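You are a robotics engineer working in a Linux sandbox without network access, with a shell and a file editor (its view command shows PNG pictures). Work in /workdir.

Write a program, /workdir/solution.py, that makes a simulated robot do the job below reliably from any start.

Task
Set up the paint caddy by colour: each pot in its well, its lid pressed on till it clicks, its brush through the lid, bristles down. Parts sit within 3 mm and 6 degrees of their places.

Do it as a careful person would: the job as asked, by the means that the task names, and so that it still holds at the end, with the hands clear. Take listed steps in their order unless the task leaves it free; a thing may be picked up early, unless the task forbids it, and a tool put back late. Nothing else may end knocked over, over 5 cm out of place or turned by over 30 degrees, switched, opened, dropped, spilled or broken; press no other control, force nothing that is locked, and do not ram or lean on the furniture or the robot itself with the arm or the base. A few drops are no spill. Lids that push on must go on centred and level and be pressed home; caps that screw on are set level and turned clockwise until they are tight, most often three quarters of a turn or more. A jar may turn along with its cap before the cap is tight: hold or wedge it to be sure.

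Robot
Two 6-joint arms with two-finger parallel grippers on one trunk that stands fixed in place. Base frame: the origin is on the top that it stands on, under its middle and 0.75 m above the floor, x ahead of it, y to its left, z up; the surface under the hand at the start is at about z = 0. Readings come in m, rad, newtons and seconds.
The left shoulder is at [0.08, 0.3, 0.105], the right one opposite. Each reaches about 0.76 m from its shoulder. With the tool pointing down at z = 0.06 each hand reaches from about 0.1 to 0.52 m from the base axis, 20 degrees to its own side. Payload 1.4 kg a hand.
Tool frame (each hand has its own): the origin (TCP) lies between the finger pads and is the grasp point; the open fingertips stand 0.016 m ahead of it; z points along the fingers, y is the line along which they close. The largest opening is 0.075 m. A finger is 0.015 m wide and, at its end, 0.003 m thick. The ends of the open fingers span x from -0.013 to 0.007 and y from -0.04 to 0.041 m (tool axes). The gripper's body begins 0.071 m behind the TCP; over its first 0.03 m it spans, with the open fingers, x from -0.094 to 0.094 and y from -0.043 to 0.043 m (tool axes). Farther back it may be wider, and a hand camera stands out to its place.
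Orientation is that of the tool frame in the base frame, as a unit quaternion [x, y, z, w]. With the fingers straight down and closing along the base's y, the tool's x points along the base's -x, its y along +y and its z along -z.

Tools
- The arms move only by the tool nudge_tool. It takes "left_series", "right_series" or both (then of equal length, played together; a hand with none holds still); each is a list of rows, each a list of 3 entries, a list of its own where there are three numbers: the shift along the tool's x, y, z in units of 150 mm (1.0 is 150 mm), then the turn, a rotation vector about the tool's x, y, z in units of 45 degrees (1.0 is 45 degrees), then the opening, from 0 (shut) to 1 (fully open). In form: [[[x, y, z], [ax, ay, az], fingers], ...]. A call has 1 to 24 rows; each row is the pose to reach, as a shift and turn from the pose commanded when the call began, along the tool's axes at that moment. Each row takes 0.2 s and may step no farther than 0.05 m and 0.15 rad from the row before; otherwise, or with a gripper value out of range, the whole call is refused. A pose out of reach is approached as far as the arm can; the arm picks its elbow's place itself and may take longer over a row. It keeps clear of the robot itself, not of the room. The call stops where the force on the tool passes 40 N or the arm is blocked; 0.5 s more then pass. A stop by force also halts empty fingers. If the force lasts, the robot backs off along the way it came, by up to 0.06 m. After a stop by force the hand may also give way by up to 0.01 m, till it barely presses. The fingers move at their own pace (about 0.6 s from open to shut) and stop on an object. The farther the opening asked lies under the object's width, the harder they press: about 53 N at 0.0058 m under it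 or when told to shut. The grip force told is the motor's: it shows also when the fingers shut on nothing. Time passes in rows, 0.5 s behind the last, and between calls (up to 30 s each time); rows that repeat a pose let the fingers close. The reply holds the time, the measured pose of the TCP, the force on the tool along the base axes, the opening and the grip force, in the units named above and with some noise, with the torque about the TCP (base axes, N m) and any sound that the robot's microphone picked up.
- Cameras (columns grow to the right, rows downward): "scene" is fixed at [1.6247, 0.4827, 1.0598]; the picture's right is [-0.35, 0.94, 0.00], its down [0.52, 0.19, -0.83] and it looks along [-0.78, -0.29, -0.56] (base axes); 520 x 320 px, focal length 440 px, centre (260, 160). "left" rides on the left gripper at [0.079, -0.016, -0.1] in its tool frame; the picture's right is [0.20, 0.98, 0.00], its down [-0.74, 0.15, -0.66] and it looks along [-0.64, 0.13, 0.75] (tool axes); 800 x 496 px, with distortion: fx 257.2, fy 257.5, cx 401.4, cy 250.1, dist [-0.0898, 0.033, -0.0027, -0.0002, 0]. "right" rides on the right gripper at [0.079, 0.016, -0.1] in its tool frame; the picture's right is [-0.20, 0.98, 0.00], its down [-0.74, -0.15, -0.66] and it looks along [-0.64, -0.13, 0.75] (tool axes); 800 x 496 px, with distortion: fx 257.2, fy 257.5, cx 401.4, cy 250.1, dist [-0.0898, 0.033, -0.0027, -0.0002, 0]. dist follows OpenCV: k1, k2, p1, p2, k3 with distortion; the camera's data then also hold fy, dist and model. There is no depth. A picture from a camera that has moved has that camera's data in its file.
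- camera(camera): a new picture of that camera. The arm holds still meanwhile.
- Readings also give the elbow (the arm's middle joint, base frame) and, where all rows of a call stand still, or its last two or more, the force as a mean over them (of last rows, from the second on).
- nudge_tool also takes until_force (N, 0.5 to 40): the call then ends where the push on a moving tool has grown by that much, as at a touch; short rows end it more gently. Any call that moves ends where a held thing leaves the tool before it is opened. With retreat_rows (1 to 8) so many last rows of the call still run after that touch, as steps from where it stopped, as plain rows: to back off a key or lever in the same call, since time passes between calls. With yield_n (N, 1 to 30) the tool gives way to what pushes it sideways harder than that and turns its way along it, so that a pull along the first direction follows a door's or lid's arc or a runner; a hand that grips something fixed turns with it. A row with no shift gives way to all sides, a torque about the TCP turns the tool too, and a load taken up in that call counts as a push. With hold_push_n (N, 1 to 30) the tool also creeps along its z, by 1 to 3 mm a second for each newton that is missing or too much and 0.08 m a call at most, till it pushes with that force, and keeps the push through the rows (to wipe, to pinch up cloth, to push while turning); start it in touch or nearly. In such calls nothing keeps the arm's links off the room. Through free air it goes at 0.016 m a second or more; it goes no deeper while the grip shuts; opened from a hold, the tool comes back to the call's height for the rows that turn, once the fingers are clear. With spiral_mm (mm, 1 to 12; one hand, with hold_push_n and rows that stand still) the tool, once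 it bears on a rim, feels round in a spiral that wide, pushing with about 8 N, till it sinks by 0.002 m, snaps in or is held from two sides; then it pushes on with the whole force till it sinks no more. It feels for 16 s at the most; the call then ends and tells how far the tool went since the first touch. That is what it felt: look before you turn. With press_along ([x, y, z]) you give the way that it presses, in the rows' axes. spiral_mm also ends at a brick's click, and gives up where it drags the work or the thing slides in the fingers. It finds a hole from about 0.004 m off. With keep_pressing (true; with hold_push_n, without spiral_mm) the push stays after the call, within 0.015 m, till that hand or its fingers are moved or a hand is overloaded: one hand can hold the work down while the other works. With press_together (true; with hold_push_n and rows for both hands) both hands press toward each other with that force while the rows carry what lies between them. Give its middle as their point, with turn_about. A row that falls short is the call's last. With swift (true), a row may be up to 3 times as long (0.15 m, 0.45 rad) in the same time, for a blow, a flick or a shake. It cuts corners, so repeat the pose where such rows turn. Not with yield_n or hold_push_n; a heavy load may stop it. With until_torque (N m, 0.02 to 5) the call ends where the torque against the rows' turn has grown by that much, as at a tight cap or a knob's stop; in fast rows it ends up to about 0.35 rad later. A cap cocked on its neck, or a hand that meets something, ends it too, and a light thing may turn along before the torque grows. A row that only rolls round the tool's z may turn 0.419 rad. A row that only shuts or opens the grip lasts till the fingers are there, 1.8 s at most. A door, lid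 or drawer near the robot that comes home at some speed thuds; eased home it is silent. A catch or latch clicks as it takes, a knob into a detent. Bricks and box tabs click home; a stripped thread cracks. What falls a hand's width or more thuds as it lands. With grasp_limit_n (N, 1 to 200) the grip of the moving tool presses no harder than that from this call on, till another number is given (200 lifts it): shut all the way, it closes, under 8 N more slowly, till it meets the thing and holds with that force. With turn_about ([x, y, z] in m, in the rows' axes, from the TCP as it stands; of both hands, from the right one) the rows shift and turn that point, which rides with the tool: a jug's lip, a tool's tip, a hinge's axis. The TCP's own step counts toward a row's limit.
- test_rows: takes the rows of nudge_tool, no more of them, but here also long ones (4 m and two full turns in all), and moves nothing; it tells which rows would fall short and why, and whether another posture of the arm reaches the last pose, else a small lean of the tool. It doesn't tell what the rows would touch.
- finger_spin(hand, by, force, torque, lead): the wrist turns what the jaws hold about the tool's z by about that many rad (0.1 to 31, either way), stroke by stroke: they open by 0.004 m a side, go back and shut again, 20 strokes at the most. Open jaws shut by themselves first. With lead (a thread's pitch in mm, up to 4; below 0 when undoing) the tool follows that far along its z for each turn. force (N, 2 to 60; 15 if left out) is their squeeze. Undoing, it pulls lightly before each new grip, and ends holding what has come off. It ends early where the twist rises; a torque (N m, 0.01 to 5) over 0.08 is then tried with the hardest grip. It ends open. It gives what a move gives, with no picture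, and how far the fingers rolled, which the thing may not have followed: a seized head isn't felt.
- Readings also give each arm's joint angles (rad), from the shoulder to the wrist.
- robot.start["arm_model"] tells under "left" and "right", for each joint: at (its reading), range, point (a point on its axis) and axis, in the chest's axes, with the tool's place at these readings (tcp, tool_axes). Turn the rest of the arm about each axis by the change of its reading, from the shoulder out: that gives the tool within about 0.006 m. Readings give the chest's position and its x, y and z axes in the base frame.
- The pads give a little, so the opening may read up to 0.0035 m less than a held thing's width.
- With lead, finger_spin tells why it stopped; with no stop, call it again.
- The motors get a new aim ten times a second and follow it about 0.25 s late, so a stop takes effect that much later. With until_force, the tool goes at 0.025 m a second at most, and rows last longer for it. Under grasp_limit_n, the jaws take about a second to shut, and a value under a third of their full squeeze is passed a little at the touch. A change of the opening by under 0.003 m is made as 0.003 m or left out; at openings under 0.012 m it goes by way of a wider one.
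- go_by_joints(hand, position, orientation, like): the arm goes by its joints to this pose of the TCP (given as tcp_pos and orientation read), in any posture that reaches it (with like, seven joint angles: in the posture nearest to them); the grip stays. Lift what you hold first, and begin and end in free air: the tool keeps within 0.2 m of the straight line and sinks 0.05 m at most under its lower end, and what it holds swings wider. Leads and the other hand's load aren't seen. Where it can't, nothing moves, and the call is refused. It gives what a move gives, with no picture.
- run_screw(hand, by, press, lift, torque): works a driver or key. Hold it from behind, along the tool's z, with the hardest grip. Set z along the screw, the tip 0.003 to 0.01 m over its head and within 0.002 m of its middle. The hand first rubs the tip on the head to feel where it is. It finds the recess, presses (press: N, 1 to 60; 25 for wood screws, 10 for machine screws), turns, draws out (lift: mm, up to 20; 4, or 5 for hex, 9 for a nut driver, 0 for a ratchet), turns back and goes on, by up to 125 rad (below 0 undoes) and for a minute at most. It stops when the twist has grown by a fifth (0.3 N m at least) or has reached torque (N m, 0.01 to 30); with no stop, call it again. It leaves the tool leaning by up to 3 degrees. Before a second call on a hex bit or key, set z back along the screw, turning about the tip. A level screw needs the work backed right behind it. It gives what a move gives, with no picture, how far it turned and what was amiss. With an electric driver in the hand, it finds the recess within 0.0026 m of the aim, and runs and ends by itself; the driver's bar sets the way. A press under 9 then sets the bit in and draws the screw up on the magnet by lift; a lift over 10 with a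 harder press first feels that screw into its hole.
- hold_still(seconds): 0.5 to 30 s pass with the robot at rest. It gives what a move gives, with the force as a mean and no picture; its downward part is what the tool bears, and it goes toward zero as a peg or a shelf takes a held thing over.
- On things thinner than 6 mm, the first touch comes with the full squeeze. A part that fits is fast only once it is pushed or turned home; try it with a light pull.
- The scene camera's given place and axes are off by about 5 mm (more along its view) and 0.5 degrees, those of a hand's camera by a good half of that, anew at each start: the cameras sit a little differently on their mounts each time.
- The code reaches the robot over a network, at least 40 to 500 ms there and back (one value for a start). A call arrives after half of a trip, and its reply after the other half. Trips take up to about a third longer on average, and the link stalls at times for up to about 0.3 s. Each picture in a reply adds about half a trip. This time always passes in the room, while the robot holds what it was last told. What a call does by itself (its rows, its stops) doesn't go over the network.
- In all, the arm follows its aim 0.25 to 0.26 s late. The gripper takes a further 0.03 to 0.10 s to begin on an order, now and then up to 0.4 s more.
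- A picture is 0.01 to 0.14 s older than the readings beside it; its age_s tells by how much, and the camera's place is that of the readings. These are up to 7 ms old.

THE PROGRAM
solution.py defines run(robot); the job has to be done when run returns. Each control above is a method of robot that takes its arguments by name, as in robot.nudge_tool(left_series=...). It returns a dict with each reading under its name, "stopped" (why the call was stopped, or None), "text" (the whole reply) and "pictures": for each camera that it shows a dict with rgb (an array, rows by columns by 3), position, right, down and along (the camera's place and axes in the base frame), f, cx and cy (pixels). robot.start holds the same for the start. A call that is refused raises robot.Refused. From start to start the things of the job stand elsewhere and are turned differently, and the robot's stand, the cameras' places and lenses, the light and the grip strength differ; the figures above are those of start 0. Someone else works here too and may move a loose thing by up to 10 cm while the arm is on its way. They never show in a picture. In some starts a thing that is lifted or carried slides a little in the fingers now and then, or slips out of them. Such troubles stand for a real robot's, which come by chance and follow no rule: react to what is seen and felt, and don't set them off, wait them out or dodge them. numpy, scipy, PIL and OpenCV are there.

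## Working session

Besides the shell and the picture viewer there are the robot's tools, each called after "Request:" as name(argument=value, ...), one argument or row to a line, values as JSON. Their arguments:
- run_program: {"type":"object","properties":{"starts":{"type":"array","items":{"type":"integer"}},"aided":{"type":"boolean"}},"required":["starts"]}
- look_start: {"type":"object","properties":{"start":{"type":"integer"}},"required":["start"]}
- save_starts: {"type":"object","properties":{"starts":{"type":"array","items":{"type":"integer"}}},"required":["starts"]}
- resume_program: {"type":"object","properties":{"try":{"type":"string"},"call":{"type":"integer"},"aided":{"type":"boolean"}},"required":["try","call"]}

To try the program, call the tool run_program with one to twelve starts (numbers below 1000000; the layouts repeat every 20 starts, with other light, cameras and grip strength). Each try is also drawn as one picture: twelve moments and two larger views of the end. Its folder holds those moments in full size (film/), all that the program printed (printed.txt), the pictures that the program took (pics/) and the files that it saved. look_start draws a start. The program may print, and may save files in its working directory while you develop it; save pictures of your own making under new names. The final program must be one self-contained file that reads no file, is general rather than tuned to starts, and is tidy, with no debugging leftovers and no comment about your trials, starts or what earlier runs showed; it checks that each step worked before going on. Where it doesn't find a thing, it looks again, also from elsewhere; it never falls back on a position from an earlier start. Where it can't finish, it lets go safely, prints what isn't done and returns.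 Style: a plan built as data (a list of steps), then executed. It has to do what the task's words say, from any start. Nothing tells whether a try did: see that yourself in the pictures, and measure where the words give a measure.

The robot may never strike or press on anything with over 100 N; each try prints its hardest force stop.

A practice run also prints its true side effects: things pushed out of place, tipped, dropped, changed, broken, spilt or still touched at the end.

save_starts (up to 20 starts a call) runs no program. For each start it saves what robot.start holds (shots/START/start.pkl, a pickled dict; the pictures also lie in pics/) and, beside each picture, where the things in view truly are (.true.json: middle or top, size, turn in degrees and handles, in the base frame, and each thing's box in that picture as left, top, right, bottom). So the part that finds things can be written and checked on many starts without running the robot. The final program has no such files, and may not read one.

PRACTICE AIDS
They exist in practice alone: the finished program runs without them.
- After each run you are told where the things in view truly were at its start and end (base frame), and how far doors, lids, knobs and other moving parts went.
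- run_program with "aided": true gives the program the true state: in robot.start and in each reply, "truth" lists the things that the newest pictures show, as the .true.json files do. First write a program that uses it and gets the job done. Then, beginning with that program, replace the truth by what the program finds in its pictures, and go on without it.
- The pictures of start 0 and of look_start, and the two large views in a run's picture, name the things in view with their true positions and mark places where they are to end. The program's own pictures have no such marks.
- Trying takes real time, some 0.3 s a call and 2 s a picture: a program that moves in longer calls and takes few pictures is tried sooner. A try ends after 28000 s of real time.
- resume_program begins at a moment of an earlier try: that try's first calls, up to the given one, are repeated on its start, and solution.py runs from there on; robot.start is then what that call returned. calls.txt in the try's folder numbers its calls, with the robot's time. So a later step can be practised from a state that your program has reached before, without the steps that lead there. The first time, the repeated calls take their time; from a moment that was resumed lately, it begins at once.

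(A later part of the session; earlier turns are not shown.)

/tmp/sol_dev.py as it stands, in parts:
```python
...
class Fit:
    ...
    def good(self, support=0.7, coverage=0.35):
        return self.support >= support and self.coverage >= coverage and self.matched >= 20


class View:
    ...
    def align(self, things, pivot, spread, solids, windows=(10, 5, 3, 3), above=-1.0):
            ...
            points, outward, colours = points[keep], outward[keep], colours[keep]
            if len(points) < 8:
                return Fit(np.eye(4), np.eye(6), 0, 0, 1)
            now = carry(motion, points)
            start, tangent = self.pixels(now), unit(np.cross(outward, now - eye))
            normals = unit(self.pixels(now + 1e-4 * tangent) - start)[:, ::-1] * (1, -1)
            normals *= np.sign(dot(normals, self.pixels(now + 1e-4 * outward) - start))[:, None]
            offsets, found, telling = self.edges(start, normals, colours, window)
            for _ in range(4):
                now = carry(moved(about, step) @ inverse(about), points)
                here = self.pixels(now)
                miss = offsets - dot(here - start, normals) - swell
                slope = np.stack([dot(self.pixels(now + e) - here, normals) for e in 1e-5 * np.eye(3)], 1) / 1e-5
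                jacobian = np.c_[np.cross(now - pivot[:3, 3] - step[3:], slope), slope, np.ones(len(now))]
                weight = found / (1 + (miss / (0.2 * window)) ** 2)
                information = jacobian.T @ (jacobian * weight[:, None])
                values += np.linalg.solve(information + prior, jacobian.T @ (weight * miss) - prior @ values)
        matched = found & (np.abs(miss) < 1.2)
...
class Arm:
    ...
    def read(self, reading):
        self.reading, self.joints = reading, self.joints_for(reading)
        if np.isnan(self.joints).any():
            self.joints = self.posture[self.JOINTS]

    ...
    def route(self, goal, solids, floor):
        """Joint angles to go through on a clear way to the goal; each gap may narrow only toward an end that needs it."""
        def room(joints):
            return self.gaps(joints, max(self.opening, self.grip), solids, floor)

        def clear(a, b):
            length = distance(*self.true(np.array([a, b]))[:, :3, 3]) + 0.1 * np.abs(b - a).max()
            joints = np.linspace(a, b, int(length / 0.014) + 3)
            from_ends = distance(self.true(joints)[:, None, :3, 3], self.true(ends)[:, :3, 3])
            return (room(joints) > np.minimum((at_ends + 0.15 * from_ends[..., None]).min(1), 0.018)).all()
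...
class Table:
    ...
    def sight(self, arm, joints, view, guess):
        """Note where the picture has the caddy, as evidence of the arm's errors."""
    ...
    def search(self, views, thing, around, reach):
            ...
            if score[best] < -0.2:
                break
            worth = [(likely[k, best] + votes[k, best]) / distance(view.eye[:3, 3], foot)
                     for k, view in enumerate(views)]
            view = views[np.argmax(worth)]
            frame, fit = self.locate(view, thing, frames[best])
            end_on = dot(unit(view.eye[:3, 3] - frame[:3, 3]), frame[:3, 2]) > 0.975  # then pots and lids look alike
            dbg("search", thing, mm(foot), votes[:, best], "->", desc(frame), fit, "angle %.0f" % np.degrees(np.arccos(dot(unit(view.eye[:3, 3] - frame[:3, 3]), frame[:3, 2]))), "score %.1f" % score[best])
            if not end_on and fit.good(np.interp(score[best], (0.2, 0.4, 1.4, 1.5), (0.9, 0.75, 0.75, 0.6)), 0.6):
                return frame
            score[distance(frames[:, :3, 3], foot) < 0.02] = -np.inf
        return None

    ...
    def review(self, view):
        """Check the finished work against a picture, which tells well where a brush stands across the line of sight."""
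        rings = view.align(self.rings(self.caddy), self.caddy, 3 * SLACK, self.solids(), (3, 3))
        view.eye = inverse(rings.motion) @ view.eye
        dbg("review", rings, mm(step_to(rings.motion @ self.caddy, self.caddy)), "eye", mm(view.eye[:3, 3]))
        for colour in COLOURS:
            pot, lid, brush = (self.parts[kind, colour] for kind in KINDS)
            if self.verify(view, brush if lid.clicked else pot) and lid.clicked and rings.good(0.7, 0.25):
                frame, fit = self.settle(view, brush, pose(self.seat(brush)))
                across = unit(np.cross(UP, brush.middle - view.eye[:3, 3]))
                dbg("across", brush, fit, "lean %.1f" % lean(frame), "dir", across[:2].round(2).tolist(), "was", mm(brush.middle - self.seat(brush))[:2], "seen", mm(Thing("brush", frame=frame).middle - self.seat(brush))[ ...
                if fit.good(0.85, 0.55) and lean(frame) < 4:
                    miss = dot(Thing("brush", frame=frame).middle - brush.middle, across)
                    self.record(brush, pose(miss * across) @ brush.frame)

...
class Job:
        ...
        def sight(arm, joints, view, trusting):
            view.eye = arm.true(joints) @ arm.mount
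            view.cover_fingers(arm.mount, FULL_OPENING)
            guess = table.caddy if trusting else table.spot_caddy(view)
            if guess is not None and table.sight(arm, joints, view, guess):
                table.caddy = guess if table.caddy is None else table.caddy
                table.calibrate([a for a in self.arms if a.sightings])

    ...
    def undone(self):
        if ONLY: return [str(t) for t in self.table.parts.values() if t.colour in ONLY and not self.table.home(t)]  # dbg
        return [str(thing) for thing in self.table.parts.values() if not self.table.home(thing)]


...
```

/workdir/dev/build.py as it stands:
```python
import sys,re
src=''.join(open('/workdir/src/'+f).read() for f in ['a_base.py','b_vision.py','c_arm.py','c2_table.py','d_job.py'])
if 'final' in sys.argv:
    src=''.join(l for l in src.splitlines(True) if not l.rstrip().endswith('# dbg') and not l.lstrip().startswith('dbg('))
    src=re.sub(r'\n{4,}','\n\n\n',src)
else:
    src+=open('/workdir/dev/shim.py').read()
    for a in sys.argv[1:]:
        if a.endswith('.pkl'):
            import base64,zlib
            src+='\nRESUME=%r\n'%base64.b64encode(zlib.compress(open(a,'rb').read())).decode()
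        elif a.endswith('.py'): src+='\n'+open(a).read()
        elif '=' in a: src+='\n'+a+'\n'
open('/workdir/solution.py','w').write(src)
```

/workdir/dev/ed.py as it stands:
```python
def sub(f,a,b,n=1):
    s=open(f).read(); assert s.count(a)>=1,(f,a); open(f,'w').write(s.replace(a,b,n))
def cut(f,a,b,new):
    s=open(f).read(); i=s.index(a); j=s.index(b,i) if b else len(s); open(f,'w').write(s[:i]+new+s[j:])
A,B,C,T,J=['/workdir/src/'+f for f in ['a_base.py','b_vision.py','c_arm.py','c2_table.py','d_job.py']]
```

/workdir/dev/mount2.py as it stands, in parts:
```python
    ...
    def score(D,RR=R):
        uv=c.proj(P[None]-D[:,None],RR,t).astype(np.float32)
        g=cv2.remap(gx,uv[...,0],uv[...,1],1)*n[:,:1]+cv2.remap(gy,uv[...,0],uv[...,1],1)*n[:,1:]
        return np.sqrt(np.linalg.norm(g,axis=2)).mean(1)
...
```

```bash
cd /workdir; python3 - <<'E'
exec(open('dev/ed.py').read())
sub(T,'''            if not end_on and fit.good(np.interp(score[best], (0.2, 0.4, 1.4, 1.5), (0.9, 0.75, 0.75, 0.6)), 0.6):
''','''            support = np.interp(score[best], (0.2, 0.4, 1.4, 1.5), (0.9, 0.75, 0.75, 0.6))
            if not end_on and (fit.good(support, 0.6) or fit.good(0.93, 0.5)):
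''')
sub(J,'for _ in range(4):\n            if job.undone()','for _ in range(5):\n            if job.undone()')
sub(C,'"""Joint angles to go through on a clear way to the goal; each gap may narrow only toward an end that needs it."""','"""Joint angles to go through on a clear way to the goal; a gap narrows only toward an end where it must."""')
sub(T,'"""Check the finished work against a picture, which tells well where a brush stands across the line of sight."""','"""Check the finished work against a picture; it tells where a brush stands across the line of sight."""')
E
python3 dev/build.py final; python3 dev/lint.py; python3 dev/build.py; cp solution.py /tmp/sol_dev.py
(OMP_NUM_THREADS=1 SOL=/tmp/sol_dev.py timeout 400 python3 dev/mock.py 10 drop:pot:red:up move:lid:blue > /tmp/m/a.txt 2>&1 &); OMP_NUM_THREADS=1 SOL=/tmp/sol_dev.py timeout 400 python3 dev/mock.py 18 drop:lid:green:up move:pot:blue > /tmp/m/b.txt 2>&1; sleep 15; grep -hE 'MOCK (END|HIT|drop|move)|Traceback|Not done|set up|Stopped|^[a-z]+ [a-z]+:' /tmp/m/a.txt /tmp/m/b.txt
```

```text
MOCK drop red pot [270.5 305.    9. ] ax[0. 0.]
red pot: the left arm was stopped: the held thing left the tool
MOCK move blue lid [ 364.3 -169.6    9. ]
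The caddy is set up.
MOCK END t=644 pics=95 bad: 0 []
MOCK move blue pot [264.3 -52.4   9. ]
MOCK drop green lid [348.2 363.1   9. ] ax[0. 0.]
green lid: the left arm was stopped: the held thing left the tool
The caddy is set up.
MOCK END t=668 pics=95 bad: 0 []
```

Request:
run_program(
  starts=[601,604,606,608,609,611,612,614,618,638,658,665],
)

```text
start 601: the program ran to its end; ended at 1383 s after 895 calls; force stops 0; side effects: none; picture: runs/025_start601/film.png
truly, at the start (base frame, m): non-spill pot middle [0.373, 0.215, 0.037], turned 0.0 degrees; stubby brush middle [0.25, -0.15, 0.084], turned 0.0 degrees; non-spill pot middle [0.285, 0.13, 0.037], turned 0.0 degrees; stubby brush middle [0.25, 0.0, 0.084], turned 0.0 degrees; non-spill pot middle [0.46, 0.225, 0.037], turned -23.0 degrees; stubby brush middle [0.25, -0.1, 0.084], turned 0.0 degrees; non-spill pot middle [0.351, 0.125, 0.037], turned 94.0 degrees; stubby brush middle [0.25, -0.2, 0.084], turned 0.0 degrees; non-spill pot middle [0.494, 0.12, 0.037], turned -132.0 degrees; stubby brush middle [0.25, 0.05, 0.084], turned 0.0 degrees; non-spill pot middle [0.294, 0.237, 0.037], turned 161.0 degrees; stubby brush middle [0.25, -0.05, 0.084], turned 0.0 degrees; funnel lid middle [0.36, -0.259, 0.017], turned 2.0 degrees; funnel lid middle [0.512, -0.436, 0.016], turned -91.0 degrees; funnel lid middle [0.253, -0.439, 0.017], turned -28.0 degrees; funnel lid middle [0.461, -0.28, 0.017], turned 0.0 degrees
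truly, at the end (base frame, m): non-spill pot middle [0.434, 0.013, 0.045], turned -28.0 degrees; stubby brush middle [0.434, 0.014, 0.096], turned 26.0 degrees; non-spill pot middle [0.436, -0.075, 0.045], turned -14.0 degrees; stubby brush middle [0.437, -0.074, 0.096], turned -49.0 degrees; non-spill pot middle [0.435, -0.163, 0.045], turned -47.0 degrees; stubby brush middle [0.436, -0.162, 0.096], turned -65.0 degrees; non-spill pot middle [0.345, 0.013, 0.045], turned 67.0 degrees; stubby brush middle [0.344, 0.012, 0.096], turned 28.0 degrees; non-spill pot middle [0.345, -0.075, 0.045], turned -176.0 degrees; stubby brush middle [0.344, -0.075, 0.096], turned -23.0 degrees; non-spill pot middle [0.345, -0.163, 0.045], turned 101.0 degrees; stubby brush middle [0.344, -0.163, 0.096], turned -28.0 degrees; funnel lid middle [0.434, 0.013, 0.069], turned -12.0 degrees; funnel lid middle [0.436, -0.075, 0.069], turned -54.0 degrees; funnel lid middle [0.435, -0.163, 0.069], turned 10.0 degrees; funnel lid middle [0.345, 0.013, 0.069], turned 64.0 degrees
The caddy is set up.
real 3205 cpu 198 sim 1383

start 604: the program ran to its end; ended at 926 s after 751 calls; force stops 0; side effects: none; picture: runs/025_start604/film.png
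truly, at the start (base frame, m): non-spill pot middle [0.363, 0.388, 0.037], turned 173.0 degrees; stubby brush middle [0.25, -0.05, 0.084], turned 0.0 degrees; non-spill pot middle [0.289, 0.297, 0.037], turned -169.0 degrees; stubby brush middle [0.25, 0.1, 0.084], turned 0.0 degrees; non-spill pot middle [0.468, 0.383, 0.037], turned 116.0 degrees; stubby brush middle [0.25, 0.0, 0.084], turned 0.0 degrees; non-spill pot middle [0.373, 0.23, 0.037], turned 0.0 degrees; stubby brush middle [0.25, -0.1, 0.084], turned 0.0 degrees; non-spill pot middle [0.447, 0.214, 0.037], turned 155.0 degrees; stubby brush middle [0.25, 0.15, 0.084], turned 0.0 degrees; non-spill pot middle [0.285, 0.414, 0.037], turned 48.0 degrees; stubby brush middle [0.25, 0.05, 0.084], turned 0.0 degrees; funnel lid middle [0.373, -0.18, 0.017], turned 0.0 degrees; funnel lid middle [0.461, -0.265, 0.017], turned 0.0 degrees; funnel lid middle [0.2, -0.279, 0.017], turned 146.0 degrees; funnel lid middle [0.461, -0.18, 0.017], turned 0.0 degrees
truly, at the end (base frame, m): non-spill pot middle [0.435, 0.114, 0.045], turned 130.0 degrees; stubby brush middle [0.434, 0.115, 0.096], turned 30.0 degrees; non-spill pot middle [0.434, 0.025, 0.045], turned 153.0 degrees; stubby brush middle [0.435, 0.025, 0.096], turned -35.0 degrees; non-spill pot middle [0.435, -0.061, 0.045], turned 57.0 degrees; stubby brush middle [0.436, -0.061, 0.096], turned -44.0 degrees; non-spill pot middle [0.345, 0.113, 0.045], turned -37.0 degrees; stubby brush middle [0.346, 0.112, 0.096], turned 38.0 degrees; non-spill pot middle [0.347, 0.024, 0.045], turned 115.0 degrees; stubby brush middle [0.348, 0.024, 0.096], turned -8.0 degrees; non-spill pot middle [0.346, -0.061, 0.045], turned -49.0 degrees; stubby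 brush middle [0.347, -0.062, 0.096], turned -1.0 degrees; funnel lid middle [0.435, 0.114, 0.069], turned 30.0 degrees; funnel lid middle [0.434, 0.025, 0.069], turned 7.0 degrees; funnel lid middle [0.435, -0.061, 0.069], turned -154.0 degrees; funnel lid middle [0.345, 0.113, 0.069], turned 53.0 degrees
The caddy is set up.
real 2527 cpu 144 sim 926

start 606: the program ran to its end; ended at 1013 s after 652 calls; force stops 0; side effects: none; picture: runs/025_start606/film.png
truly, at the start (base frame, m): non-spill pot middle [0.361, 0.212, 0.037], turned 101.0 degrees; stubby brush middle [0.25, -0.15, 0.084], turned 0.0 degrees; non-spill pot middle [0.313, 0.106, 0.037], turned -81.0 degrees; stubby brush middle [0.25, 0.0, 0.084], turned 0.0 degrees; non-spill pot middle [0.517, 0.226, 0.034], turned -153.0 degrees; stubby brush middle [0.25, -0.1, 0.084], turned 0.0 degrees; non-spill pot middle [0.389, 0.131, 0.037], turned 63.0 degrees; stubby brush middle [0.25, -0.2, 0.084], turned 0.0 degrees; non-spill pot middle [0.494, 0.135, 0.037], turned 115.0 degrees; stubby brush middle [0.25, 0.05, 0.084], turned 0.0 degrees; non-spill pot middle [0.23, 0.244, 0.037], turned -156.0 degrees; stubby brush middle [0.25, -0.05, 0.084], turned 0.0 degrees; funnel lid middle [0.373, -0.28, 0.017], turned 0.0 degrees; funnel lid middle [0.503, -0.433, 0.017], turned 56.0 degrees; funnel lid middle [0.253, -0.351, 0.017], turned 117.0 degrees; funnel lid middle [0.461, -0.28, 0.017], turned 0.0 degrees
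truly, at the end (base frame, m): non-spill pot middle [0.435, 0.014, 0.045], turned 78.0 degrees; stubby brush middle [0.435, 0.015, 0.096], turned 30.0 degrees; non-spill pot middle [0.434, -0.075, 0.045], turned -81.0 degrees; stubby brush middle [0.435, -0.075, 0.096], turned -50.0 degrees; non-spill pot middle [0.434, -0.163, 0.045], turned 160.0 degrees; stubby brush middle [0.435, -0.164, 0.096], turned -53.0 degrees; non-spill pot middle [0.346, 0.014, 0.045], turned 32.0 degrees; stubby brush middle [0.346, 0.015, 0.096], turned 15.0 degrees; non-spill pot middle [0.346, -0.074, 0.045], turned 67.0 degrees; stubby brush middle [0.347, -0.073, 0.096], turned -23.0 degrees; non-spill pot middle [0.346, -0.163, 0.045], turned 117.0 degrees; stubby brush middle [0.346, -0.162, 0.096], turned -29.0 degrees; funnel lid middle [0.435, 0.014, 0.069], turned 46.0 degrees; funnel lid middle [0.434, -0.075, 0.069], turned 103.0 degrees; funnel lid middle [0.434, -0.163, 0.069], turned 147.0 degrees; funnel lid middle [0.346, 0.014, 0.069], turned 60.0 degrees
The caddy is set up.
real 2662 cpu 173 sim 1013

start 608: the program ran to its end; ended at 956 s after 666 calls; force stops 0; side effects: none; picture: runs/025_start608/film.png
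truly, at the start (base frame, m): non-spill pot middle [0.373, 0.215, 0.037], turned 0.0 degrees; stubby brush middle [0.25, -0.15, 0.084], turned 0.0 degrees; non-spill pot middle [0.185, 0.181, 0.037], turned -54.0 degrees; stubby brush middle [0.25, 0.0, 0.084], turned 0.0 degrees; non-spill pot middle [0.431, 0.288, 0.037], turned 115.0 degrees; stubby brush middle [0.25, -0.1, 0.084], turned 0.0 degrees; non-spill pot middle [0.373, 0.13, 0.037], turned 0.0 degrees; stubby brush middle [0.25, -0.2, 0.084], turned 0.0 degrees; non-spill pot middle [0.461, 0.13, 0.037], turned 0.0 degrees; stubby brush middle [0.25, 0.05, 0.084], turned 0.0 degrees; non-spill pot middle [0.269, 0.235, 0.037], turned -33.0 degrees; stubby brush middle [0.25, -0.05, 0.084], turned 0.0 degrees; funnel lid middle [0.373, -0.28, 0.017], turned 0.0 degrees; funnel lid middle [0.441, -0.4, 0.017], turned 59.0 degrees; funnel lid middle [0.224, -0.4, 0.017], turned 167.0 degrees; funnel lid middle [0.495, -0.271, 0.017], turned 127.0 degrees
truly, at the end (base frame, m): non-spill pot middle [0.435, 0.014, 0.045], turned -13.0 degrees; stubby brush middle [0.435, 0.014, 0.096], turned 32.0 degrees; non-spill pot middle [0.435, -0.074, 0.045], turned -99.0 degrees; stubby brush middle [0.434, -0.074, 0.096], turned -50.0 degrees; non-spill pot middle [0.434, -0.163, 0.045], turned 93.0 degrees; stubby brush middle [0.434, -0.164, 0.096], turned -61.0 degrees; non-spill pot middle [0.347, 0.015, 0.045], turned -26.0 degrees; stubby brush middle [0.348, 0.014, 0.096], turned 25.0 degrees; non-spill pot middle [0.345, -0.075, 0.045], turned -46.0 degrees; stubby brush middle [0.346, -0.075, 0.096], turned -23.0 degrees; non-spill pot middle [0.347, -0.163, 0.045], turned -94.0 degrees; stubby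 brush middle [0.347, -0.163, 0.096], turned -29.0 degrees; funnel lid middle [0.435, 0.014, 0.069], turned 37.0 degrees; funnel lid middle [0.435, -0.074, 0.069], turned 96.0 degrees; funnel lid middle [0.434, -0.163, 0.069], turned -125.0 degrees; funnel lid middle [0.347, 0.015, 0.069], turned -163.0 degrees
The caddy is set up.
real 2532 cpu 175 sim 956

start 609: the program ran to its end; ended at 803 s after 614 calls; force stops 0; side effects: none; picture: runs/025_start609/film.png
truly, at the start (base frame, m): non-spill pot middle [0.378, 0.262, 0.037], turned -95.0 degrees; stubby brush middle [0.25, -0.15, 0.084], turned 0.0 degrees; non-spill pot middle [0.212, 0.129, 0.037], turned 117.0 degrees; stubby brush middle [0.25, 0.0, 0.084], turned 0.0 degrees; non-spill pot middle [0.463, 0.312, 0.037], turned -58.0 degrees; stubby brush middle [0.25, -0.1, 0.084], turned 0.0 degrees; non-spill pot middle [0.357, 0.104, 0.037], turned 104.0 degrees; stubby brush middle [0.25, -0.2, 0.084], turned 0.0 degrees; non-spill pot middle [0.451, 0.108, 0.037], turned -150.0 degrees; stubby brush middle [0.25, 0.05, 0.084], turned 0.0 degrees; non-spill pot middle [0.236, 0.225, 0.037], turned -143.0 degrees; stubby brush middle [0.25, -0.05, 0.084], turned 0.0 degrees; funnel lid middle [0.373, -0.28, 0.017], turned 0.0 degrees; funnel lid middle [0.461, -0.365, 0.017], turned 0.0 degrees; funnel lid middle [0.185, -0.367, 0.017], turned 111.0 degrees; funnel lid middle [0.461, -0.28, 0.017], turned 0.0 degrees
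truly, at the end (base frame, m): non-spill pot middle [0.434, 0.014, 0.045], turned -134.0 degrees; stubby brush middle [0.435, 0.015, 0.096], turned 28.0 degrees; non-spill pot middle [0.434, -0.075, 0.045], turned 100.0 degrees; stubby brush middle [0.434, -0.074, 0.096], turned -50.0 degrees; non-spill pot middle [0.434, -0.164, 0.045], turned -118.0 degrees; stubby brush middle [0.434, -0.165, 0.096], turned -60.0 degrees; non-spill pot middle [0.345, 0.014, 0.045], turned 103.0 degrees; stubby brush middle [0.345, 0.014, 0.096], turned 23.0 degrees; non-spill pot middle [0.346, -0.075, 0.045], turned -172.0 degrees; stubby brush middle [0.346, -0.076, 0.096], turned -23.0 degrees; non-spill pot middle [0.345, -0.163, 0.045], turned 135.0 degrees; stubby brush middle [0.346, -0.162, 0.096], turned -23.0 degrees; funnel lid middle [0.434, 0.014, 0.069], turned 38.0 degrees; funnel lid middle [0.434, -0.075, 0.069], turned 67.0 degrees; funnel lid middle [0.434, -0.164, 0.069], turned -174.0 degrees; funnel lid middle [0.345, 0.014, 0.069], turned 67.0 degrees
orange pot: things have moved
The caddy is set up.
real 2205 cpu 128 sim 803

start 611: the program ran to its end; ended at 858 s after 632 calls; force stops 0; side effects: none; picture: runs/025_start611/film.png
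truly, at the start (base frame, m): non-spill pot middle [0.417, 0.194, 0.037], turned -177.0 degrees; stubby brush middle [0.25, -0.15, 0.084], turned 0.0 degrees; non-spill pot middle [0.285, 0.13, 0.037], turned 0.0 degrees; stubby brush middle [0.25, 0.0, 0.084], turned 0.0 degrees; non-spill pot middle [0.516, 0.281, 0.035], turned -178.0 degrees; stubby brush middle [0.25, -0.1, 0.084], turned 0.0 degrees; non-spill pot middle [0.373, 0.13, 0.037], turned 0.0 degrees; stubby brush middle [0.25, -0.2, 0.084], turned 0.0 degrees; non-spill pot middle [0.461, 0.13, 0.037], turned 0.0 degrees; stubby brush middle [0.25, 0.05, 0.084], turned 0.0 degrees; non-spill pot middle [0.241, 0.218, 0.037], turned -176.0 degrees; stubby brush middle [0.25, -0.05, 0.084], turned 0.0 degrees; funnel lid middle [0.373, -0.28, 0.017], turned 0.0 degrees; funnel lid middle [0.473, -0.384, 0.017], turned 68.0 degrees; funnel lid middle [0.461, -0.28, 0.017], turned 0.0 degrees; funnel lid middle [0.284, -0.252, 0.017], turned 179.0 degrees
truly, at the end (base frame, m): non-spill pot middle [0.435, 0.014, 0.045], turned -140.0 degrees; stubby brush middle [0.434, 0.012, 0.096], turned 30.0 degrees; non-spill pot middle [0.435, -0.075, 0.045], turned -15.0 degrees; stubby brush middle [0.435, -0.075, 0.096], turned -51.0 degrees; non-spill pot middle [0.434, -0.163, 0.045], turned 144.0 degrees; stubby brush middle [0.435, -0.162, 0.096], turned -60.0 degrees; non-spill pot middle [0.345, 0.013, 0.045], turned -23.0 degrees; stubby brush middle [0.345, 0.012, 0.096], turned 25.0 degrees; non-spill pot middle [0.347, -0.074, 0.045], turned -42.0 degrees; stubby brush middle [0.348, -0.074, 0.096], turned -23.0 degrees; non-spill pot middle [0.345, -0.163, 0.045], turned 110.0 degrees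; stubby brush middle [0.345, -0.163, 0.096], turned -29.0 degrees; funnel lid middle [0.435, 0.014, 0.069], turned 7.0 degrees; funnel lid middle [0.435, -0.075, 0.069], turned 106.0 degrees; funnel lid middle [0.434, -0.163, 0.069], turned 41.0 degrees; funnel lid middle [0.345, 0.013, 0.069], turned 60.0 degrees
yellow pot: things have moved
The caddy is set up.
real 2318 cpu 151 sim 858

start 612: the program ran to its end; ended at 1149 s after 702 calls; force stops 0; side effects: none; picture: runs/025_start612/film.png
truly, at the start (base frame, m): non-spill pot middle [0.391, 0.265, 0.037], turned -161.0 degrees; stubby brush middle [0.25, -0.1, 0.084], turned 0.0 degrees; non-spill pot middle [0.207, 0.163, 0.037], turned -51.0 degrees; stubby brush middle [0.25, 0.05, 0.084], turned 0.0 degrees; non-spill pot middle [0.461, 0.265, 0.037], turned 0.0 degrees; stubby brush middle [0.25, -0.05, 0.084], turned 0.0 degrees; non-spill pot middle [0.373, 0.18, 0.037], turned 0.0 degrees; stubby brush middle [0.25, -0.15, 0.084], turned 0.0 degrees; non-spill pot middle [0.461, 0.18, 0.037], turned 0.0 degrees; stubby brush middle [0.25, 0.1, 0.084], turned 0.0 degrees; non-spill pot middle [0.233, 0.252, 0.037], turned 102.0 degrees; stubby brush middle [0.25, 0.0, 0.084], turned 0.0 degrees; funnel lid middle [0.387, -0.207, 0.017], turned 1.0 degrees; funnel lid middle [0.418, -0.41, 0.017], turned -24.0 degrees; funnel lid middle [0.256, -0.388, 0.017], turned 1.0 degrees; funnel lid middle [0.461, -0.23, 0.017], turned 0.0 degrees
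truly, at the end (base frame, m): non-spill pot middle [0.434, 0.063, 0.045], turned 145.0 degrees; stubby brush middle [0.435, 0.063, 0.096], turned 50.0 degrees; non-spill pot middle [0.434, -0.025, 0.045], turned -14.0 degrees; stubby brush middle [0.435, -0.026, 0.096], turned -50.0 degrees; non-spill pot middle [0.435, -0.113, 0.045], turned -30.0 degrees; stubby brush middle [0.435, -0.113, 0.096], turned -28.0 degrees; non-spill pot middle [0.347, 0.064, 0.045], turned -37.0 degrees; stubby brush middle [0.348, 0.065, 0.096], turned -2.0 degrees; non-spill pot middle [0.347, -0.025, 0.045], turned -53.0 degrees; stubby brush middle [0.347, -0.024, 0.096], turned -23.0 degrees; non-spill pot middle [0.346, -0.114, 0.045], turned 103.0 degrees; stubby brush middle [0.346, -0.114, 0.096], turned -45.0 degrees; funnel lid middle [0.434, 0.063, 0.069], turned -1.0 degrees; funnel lid middle [0.434, -0.025, 0.069], turned 37.0 degrees; funnel lid middle [0.435, -0.113, 0.069], turned 54.0 degrees; funnel lid middle [0.347, 0.064, 0.069], turned 60.0 degrees
purple pot: things have moved
The caddy is set up.
real 2868 cpu 208 sim 1148

start 614: the program ran to its end; ended at 937 s after 703 calls; force stops 0; side effects: none; picture: runs/025_start614/film.png
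truly, at the start (base frame, m): non-spill pot middle [0.373, 0.215, 0.037], turned 0.0 degrees; non-spill pot middle [0.407, 0.306, 0.037], turned -171.0 degrees; non-spill pot middle [0.373, 0.13, 0.037], turned 0.0 degrees; stubby brush middle [0.25, -0.2, 0.084], turned 0.0 degrees; non-spill pot middle [0.461, 0.13, 0.037], turned 0.0 degrees; stubby brush middle [0.25, 0.05, 0.084], turned 0.0 degrees; non-spill pot middle [0.298, 0.192, 0.037], turned 146.0 degrees; funnel lid middle [0.373, -0.28, 0.017], turned 0.0 degrees; funnel lid middle [0.469, -0.388, 0.017], turned -8.0 degrees; funnel lid middle [0.247, -0.438, 0.017], turned -82.0 degrees; funnel lid middle [0.461, -0.28, 0.017], turned 0.0 degrees; funnel lid middle [0.254, -0.299, 0.017], turned 127.0 degrees; funnel lid middle [0.377, -0.381, 0.017], turned -141.0 degrees; paint caddy middle [0.39, -0.075, 0.023], turned -90.0 degrees; paint pot board middle [0.335, -0.075, 0.035], turned -90.0 degrees
truly, at the end (base frame, m): non-spill pot middle [0.434, 0.013, 0.045], turned -13.0 degrees; stubby brush middle [0.435, 0.013, 0.096], turned 22.0 degrees; non-spill pot middle [0.434, -0.075, 0.045], turned 26.0 degrees; stubby brush middle [0.434, -0.074, 0.096], turned -50.0 degrees; non-spill pot middle [0.434, -0.164, 0.045], turned 148.0 degrees; stubby brush middle [0.435, -0.164, 0.096], turned -52.0 degrees; non-spill pot middle [0.346, 0.013, 0.045], turned -23.0 degrees; stubby brush middle [0.346, 0.014, 0.096], turned 15.0 degrees; non-spill pot middle [0.346, -0.075, 0.045], turned -46.0 degrees; stubby brush middle [0.347, -0.076, 0.096], turned -23.0 degrees; non-spill pot middle [0.346, -0.164, 0.045], turned 92.0 degrees; stubby brush middle [0.345, -0.163, 0.096], turned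 -29.0 degrees; funnel lid middle [0.434, 0.013, 0.069], turned 38.0 degrees; funnel lid middle [0.434, -0.075, 0.069], turned 77.0 degrees; funnel lid middle [0.434, -0.164, 0.069], turned -36.0 degrees; funnel lid middle [0.346, 0.013, 0.069], turned 60.0 degrees
orange lid: things have moved
The caddy is set up.
real 2452 cpu 151 sim 937

start 618: the program ran to its end; ended at 963 s after 665 calls; force stops 0; side effects: none; picture: runs/025_start618/film.png
truly, at the start (base frame, m): non-spill pot middle [0.242, -0.188, 0.037], turned -62.0 degrees; stubby brush middle [0.4, 0.2, 0.084], turned -180.0 degrees; non-spill pot middle [0.371, -0.06, 0.037], turned 30.0 degrees; stubby brush middle [0.4, 0.05, 0.084], turned 180.0 degrees; non-spill pot middle [0.125, -0.157, 0.033], turned -134.0 degrees; stubby brush middle [0.4, 0.15, 0.084], turned 180.0 degrees; non-spill pot middle [0.277, -0.08, 0.037], turned -180.0 degrees; stubby brush middle [0.4, 0.25, 0.084], turned 180.0 degrees; non-spill pot middle [0.189, -0.08, 0.037], turned -180.0 degrees; stubby brush middle [0.4, 0.0, 0.084], turned -180.0 degrees; non-spill pot middle [0.316, -0.174, 0.037], turned 179.0 degrees; stubby brush middle [0.4, 0.1, 0.084], turned -180.0 degrees; funnel lid middle [0.277, 0.33, 0.017], turned -180.0 degrees; funnel lid middle [0.189, 0.415, 0.017], turned -180.0 degrees; funnel lid middle [0.347, 0.353, 0.017], turned 89.0 degrees; funnel lid middle [0.189, 0.33, 0.017], turned -180.0 degrees
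truly, at the end (base frame, m): non-spill pot middle [0.216, 0.037, 0.045], turned -25.0 degrees; stubby brush middle [0.216, 0.036, 0.096], turned 160.0 degrees; non-spill pot middle [0.217, 0.124, 0.045], turned 60.0 degrees; stubby brush middle [0.216, 0.124, 0.096], turned 156.0 degrees; non-spill pot middle [0.216, 0.212, 0.045], turned 157.0 degrees; stubby brush middle [0.216, 0.212, 0.096], turned 164.0 degrees; non-spill pot middle [0.304, 0.037, 0.045], turned -172.0 degrees; stubby brush middle [0.304, 0.037, 0.096], turned 157.0 degrees; non-spill pot middle [0.305, 0.125, 0.045], turned -149.0 degrees; stubby brush middle [0.306, 0.124, 0.096], turned -142.0 degrees; non-spill pot middle [0.305, 0.213, 0.045], turned -174.0 degrees; stubby brush middle [0.305, 0.214, 0.096], turned 173.0 degrees; funnel lid middle [0.216, 0.037, 0.069], turned 119.0 degrees; funnel lid middle [0.217, 0.124, 0.069], turned 53.0 degrees; funnel lid middle [0.216, 0.212, 0.069], turned 66.0 degrees; funnel lid middle [0.304, 0.037, 0.069], turned 74.0 degrees
The caddy is set up.
real 2503 cpu 161 sim 963

start 638: the program ran to its end; ended at 1024 s after 714 calls; force stops 0; side effects: none; picture: runs/025_start638/film.png
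truly, at the start (base frame, m): non-spill pot middle [0.242, -0.188, 0.037], turned -62.0 degrees; stubby brush middle [0.4, 0.2, 0.084], turned -180.0 degrees; non-spill pot middle [0.371, -0.06, 0.037], turned 30.0 degrees; stubby brush middle [0.4, 0.05, 0.084], turned 180.0 degrees; non-spill pot middle [0.125, -0.157, 0.033], turned -134.0 degrees; stubby brush middle [0.4, 0.15, 0.084], turned 180.0 degrees; non-spill pot middle [0.277, -0.08, 0.037], turned -180.0 degrees; stubby brush middle [0.4, 0.25, 0.084], turned 180.0 degrees; non-spill pot middle [0.189, -0.08, 0.037], turned -180.0 degrees; stubby brush middle [0.4, 0.0, 0.084], turned -180.0 degrees; non-spill pot middle [0.316, -0.174, 0.037], turned 179.0 degrees; stubby brush middle [0.4, 0.1, 0.084], turned -180.0 degrees; funnel lid middle [0.277, 0.33, 0.017], turned -180.0 degrees; funnel lid middle [0.189, 0.415, 0.017], turned -180.0 degrees; funnel lid middle [0.347, 0.353, 0.017], turned 89.0 degrees; funnel lid middle [0.189, 0.33, 0.017], turned -180.0 degrees
truly, at the end (base frame, m): non-spill pot middle [0.216, 0.038, 0.045], turned -33.0 degrees; stubby brush middle [0.217, 0.037, 0.096], turned 141.0 degrees; non-spill pot middle [0.217, 0.124, 0.045], turned 60.0 degrees; stubby brush middle [0.217, 0.123, 0.096], turned 157.0 degrees; non-spill pot middle [0.217, 0.212, 0.045], turned 159.0 degrees; stubby brush middle [0.218, 0.211, 0.096], turned 171.0 degrees; non-spill pot middle [0.305, 0.037, 0.045], turned -173.0 degrees; stubby brush middle [0.306, 0.037, 0.096], turned 174.0 degrees; non-spill pot middle [0.305, 0.125, 0.045], turned -152.0 degrees; stubby brush middle [0.303, 0.125, 0.096], turned -143.0 degrees; non-spill pot middle [0.306, 0.213, 0.045], turned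 -174.0 degrees; stubby brush middle [0.306, 0.212, 0.096], turned -120.0 degrees; funnel lid middle [0.216, 0.038, 0.069], turned 112.0 degrees; funnel lid middle [0.217, 0.124, 0.069], turned 67.0 degrees; funnel lid middle [0.217, 0.212, 0.069], turned 68.0 degrees; funnel lid middle [0.305, 0.037, 0.069], turned 59.0 degrees
The caddy is set up.
real 2609 cpu 167 sim 1024

start 658: the program ran to its end; ended at 1073 s after 715 calls; force stops 0; side effects: none; picture: runs/025_start658/film.png
truly, at the start (base frame, m): non-spill pot middle [0.242, -0.188, 0.037], turned -62.0 degrees; stubby brush middle [0.4, 0.2, 0.084], turned -180.0 degrees; non-spill pot middle [0.371, -0.06, 0.037], turned 30.0 degrees; stubby brush middle [0.4, 0.05, 0.084], turned 180.0 degrees; non-spill pot middle [0.125, -0.157, 0.033], turned -134.0 degrees; stubby brush middle [0.4, 0.15, 0.084], turned 180.0 degrees; non-spill pot middle [0.277, -0.08, 0.037], turned -180.0 degrees; stubby brush middle [0.4, 0.25, 0.084], turned 180.0 degrees; non-spill pot middle [0.189, -0.08, 0.037], turned -180.0 degrees; stubby brush middle [0.4, 0.0, 0.084], turned -180.0 degrees; non-spill pot middle [0.316, -0.174, 0.037], turned 179.0 degrees; stubby brush middle [0.4, 0.1, 0.084], turned -180.0 degrees; funnel lid middle [0.277, 0.33, 0.017], turned -180.0 degrees; funnel lid middle [0.189, 0.415, 0.017], turned -180.0 degrees; funnel lid middle [0.347, 0.353, 0.017], turned 89.0 degrees; funnel lid middle [0.189, 0.33, 0.017], turned -180.0 degrees
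truly, at the end (base frame, m): non-spill pot middle [0.215, 0.037, 0.045], turned -32.0 degrees; stubby brush middle [0.215, 0.037, 0.096], turned 140.0 degrees; non-spill pot middle [0.216, 0.125, 0.045], turned 61.0 degrees; stubby brush middle [0.217, 0.124, 0.096], turned 156.0 degrees; non-spill pot middle [0.216, 0.212, 0.045], turned 143.0 degrees; stubby brush middle [0.216, 0.213, 0.096], turned 165.0 degrees; non-spill pot middle [0.304, 0.036, 0.045], turned -173.0 degrees; stubby brush middle [0.305, 0.036, 0.096], turned 174.0 degrees; non-spill pot middle [0.304, 0.124, 0.045], turned -150.0 degrees; stubby brush middle [0.304, 0.125, 0.096], turned -142.0 degrees; non-spill pot middle [0.304, 0.213, 0.045], turned -174.0 degrees; stubby brush middle [0.303, 0.213, 0.096], turned -115.0 degrees; funnel lid middle [0.215, 0.037, 0.069], turned 98.0 degrees; funnel lid middle [0.216, 0.125, 0.069], turned 53.0 degrees; funnel lid middle [0.216, 0.212, 0.069], turned 66.0 degrees; funnel lid middle [0.304, 0.036, 0.069], turned 74.0 degrees
yellow pot: things have moved
The caddy is set up.
real 2669 cpu 141 sim 1073

start 665: the program ran to its end; ended at 863 s after 699 calls; force stops 0; side effects: none; picture: runs/025_start665/film.png
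truly, at the start (base frame, m): non-spill pot middle [0.301, 0.126, 0.037], turned -22.0 degrees; non-spill pot middle [0.186, -0.021, 0.037], turned 37.0 degrees; stubby brush middle [0.249, -0.101, 0.084], turned 0.0 degrees; non-spill pot middle [0.46, 0.115, 0.037], turned 0.0 degrees; stubby brush middle [0.249, -0.201, 0.084], turned 0.0 degrees; non-spill pot middle [0.343, 0.003, 0.037], turned 80.0 degrees; non-spill pot middle [0.46, 0.03, 0.037], turned 0.0 degrees; stubby brush middle [0.249, -0.051, 0.084], turned 0.0 degrees; non-spill pot middle [0.216, 0.163, 0.037], turned -148.0 degrees; stubby brush middle [0.249, -0.15, 0.084], turned 0.0 degrees; funnel lid middle [0.385, -0.367, 0.017], turned 177.0 degrees; funnel lid middle [0.495, -0.504, 0.017], turned -27.0 degrees; funnel lid middle [0.239, -0.515, 0.017], turned 80.0 degrees; funnel lid middle [0.46, -0.38, 0.017], turned 0.0 degrees; funnel lid middle [0.189, -0.435, 0.017], turned 12.0 degrees; funnel lid middle [0.372, -0.466, 0.017], turned 0.0 degrees
truly, at the end (base frame, m): non-spill pot middle [0.434, -0.087, 0.045], turned -52.0 degrees; stubby brush middle [0.434, -0.086, 0.096], turned 10.0 degrees; non-spill pot middle [0.433, -0.176, 0.045], turned -59.0 degrees; stubby brush middle [0.432, -0.176, 0.096], turned -60.0 degrees; non-spill pot middle [0.434, -0.263, 0.045], turned -67.0 degrees; stubby brush middle [0.435, -0.263, 0.096], turned -3.0 degrees; non-spill pot middle [0.346, -0.086, 0.045], turned 62.0 degrees; stubby brush middle [0.347, -0.086, 0.096], turned 45.0 degrees; non-spill pot middle [0.346, -0.175, 0.045], turned 34.0 degrees; stubby brush middle [0.345, -0.175, 0.096], turned -35.0 degrees; non-spill pot middle [0.345, -0.263, 0.045], turned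 -169.0 degrees; stubby brush middle [0.345, -0.263, 0.096], turned -30.0 degrees; funnel lid middle [0.434, -0.087, 0.069], turned -122.0 degrees; funnel lid middle [0.433, -0.176, 0.069], turned 19.0 degrees; funnel lid middle [0.434, -0.263, 0.069], turned 148.0 degrees; funnel lid middle [0.346, -0.086, 0.069], turned 72.0 degrees
The caddy is set up.
real 2341 cpu 134 sim 863
```

```bash
cd /workdir && ls runs | tail -15 && wc -l solution.py && head -30 solution.py
```

```text
024_start513
024_start518
024_start538
025_start601
025_start604
025_start606
025_start608
025_start609
025_start611
025_start612
025_start614
025_start618
025_start638
025_start658
025_start665
1638 solution.py
"""Set up a paint caddy by colour: each pot in its well, its lid pressed on, its brush through the lid.

The hand cameras guide everything. The caddy's six rings serve as a target that calibrates the
arms, the parts are measured by fitting their outlines, and each part is measured again in the
fingers before it goes in. Lengths are in metres, poses are 4 x 4 matrices in the base frame.
"""
import itertools
from contextlib import suppress

import cv2
import numpy as np
from scipy.linalg import block_diag
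from scipy.optimize import least_squares
from scipy.sparse.csgraph import dijkstra
from scipy.spatial.transform import Rotation

KINDS = ("pot", "lid", "brush")
COLOURS = ("red", "orange", "yellow", "green", "blue", "purple")
PLAIN, BLIND = 6, 7  # pixel labels besides the colours

# The kit. Profiles are (radius, height) from the foot up.
MAT = 0.009
CADDY_TOP = 0.037
CADDY_HALF = (0.088, 0.133, 0.0185)
WELL_PITCH = 0.088
WELLS = WELL_PITCH * np.array([(i - 0.5, j - 1, 0) for i in range(2) for j in range(3)])
SLEEVE_TOP = 0.069
PROFILES = {
    "ring": [(0.0358, 0.0)],
    "pot": [(0.0236, 0.0), (0.0246, 0.001), (0.0246, 0.0548), (0.0234, 0.056)],
```

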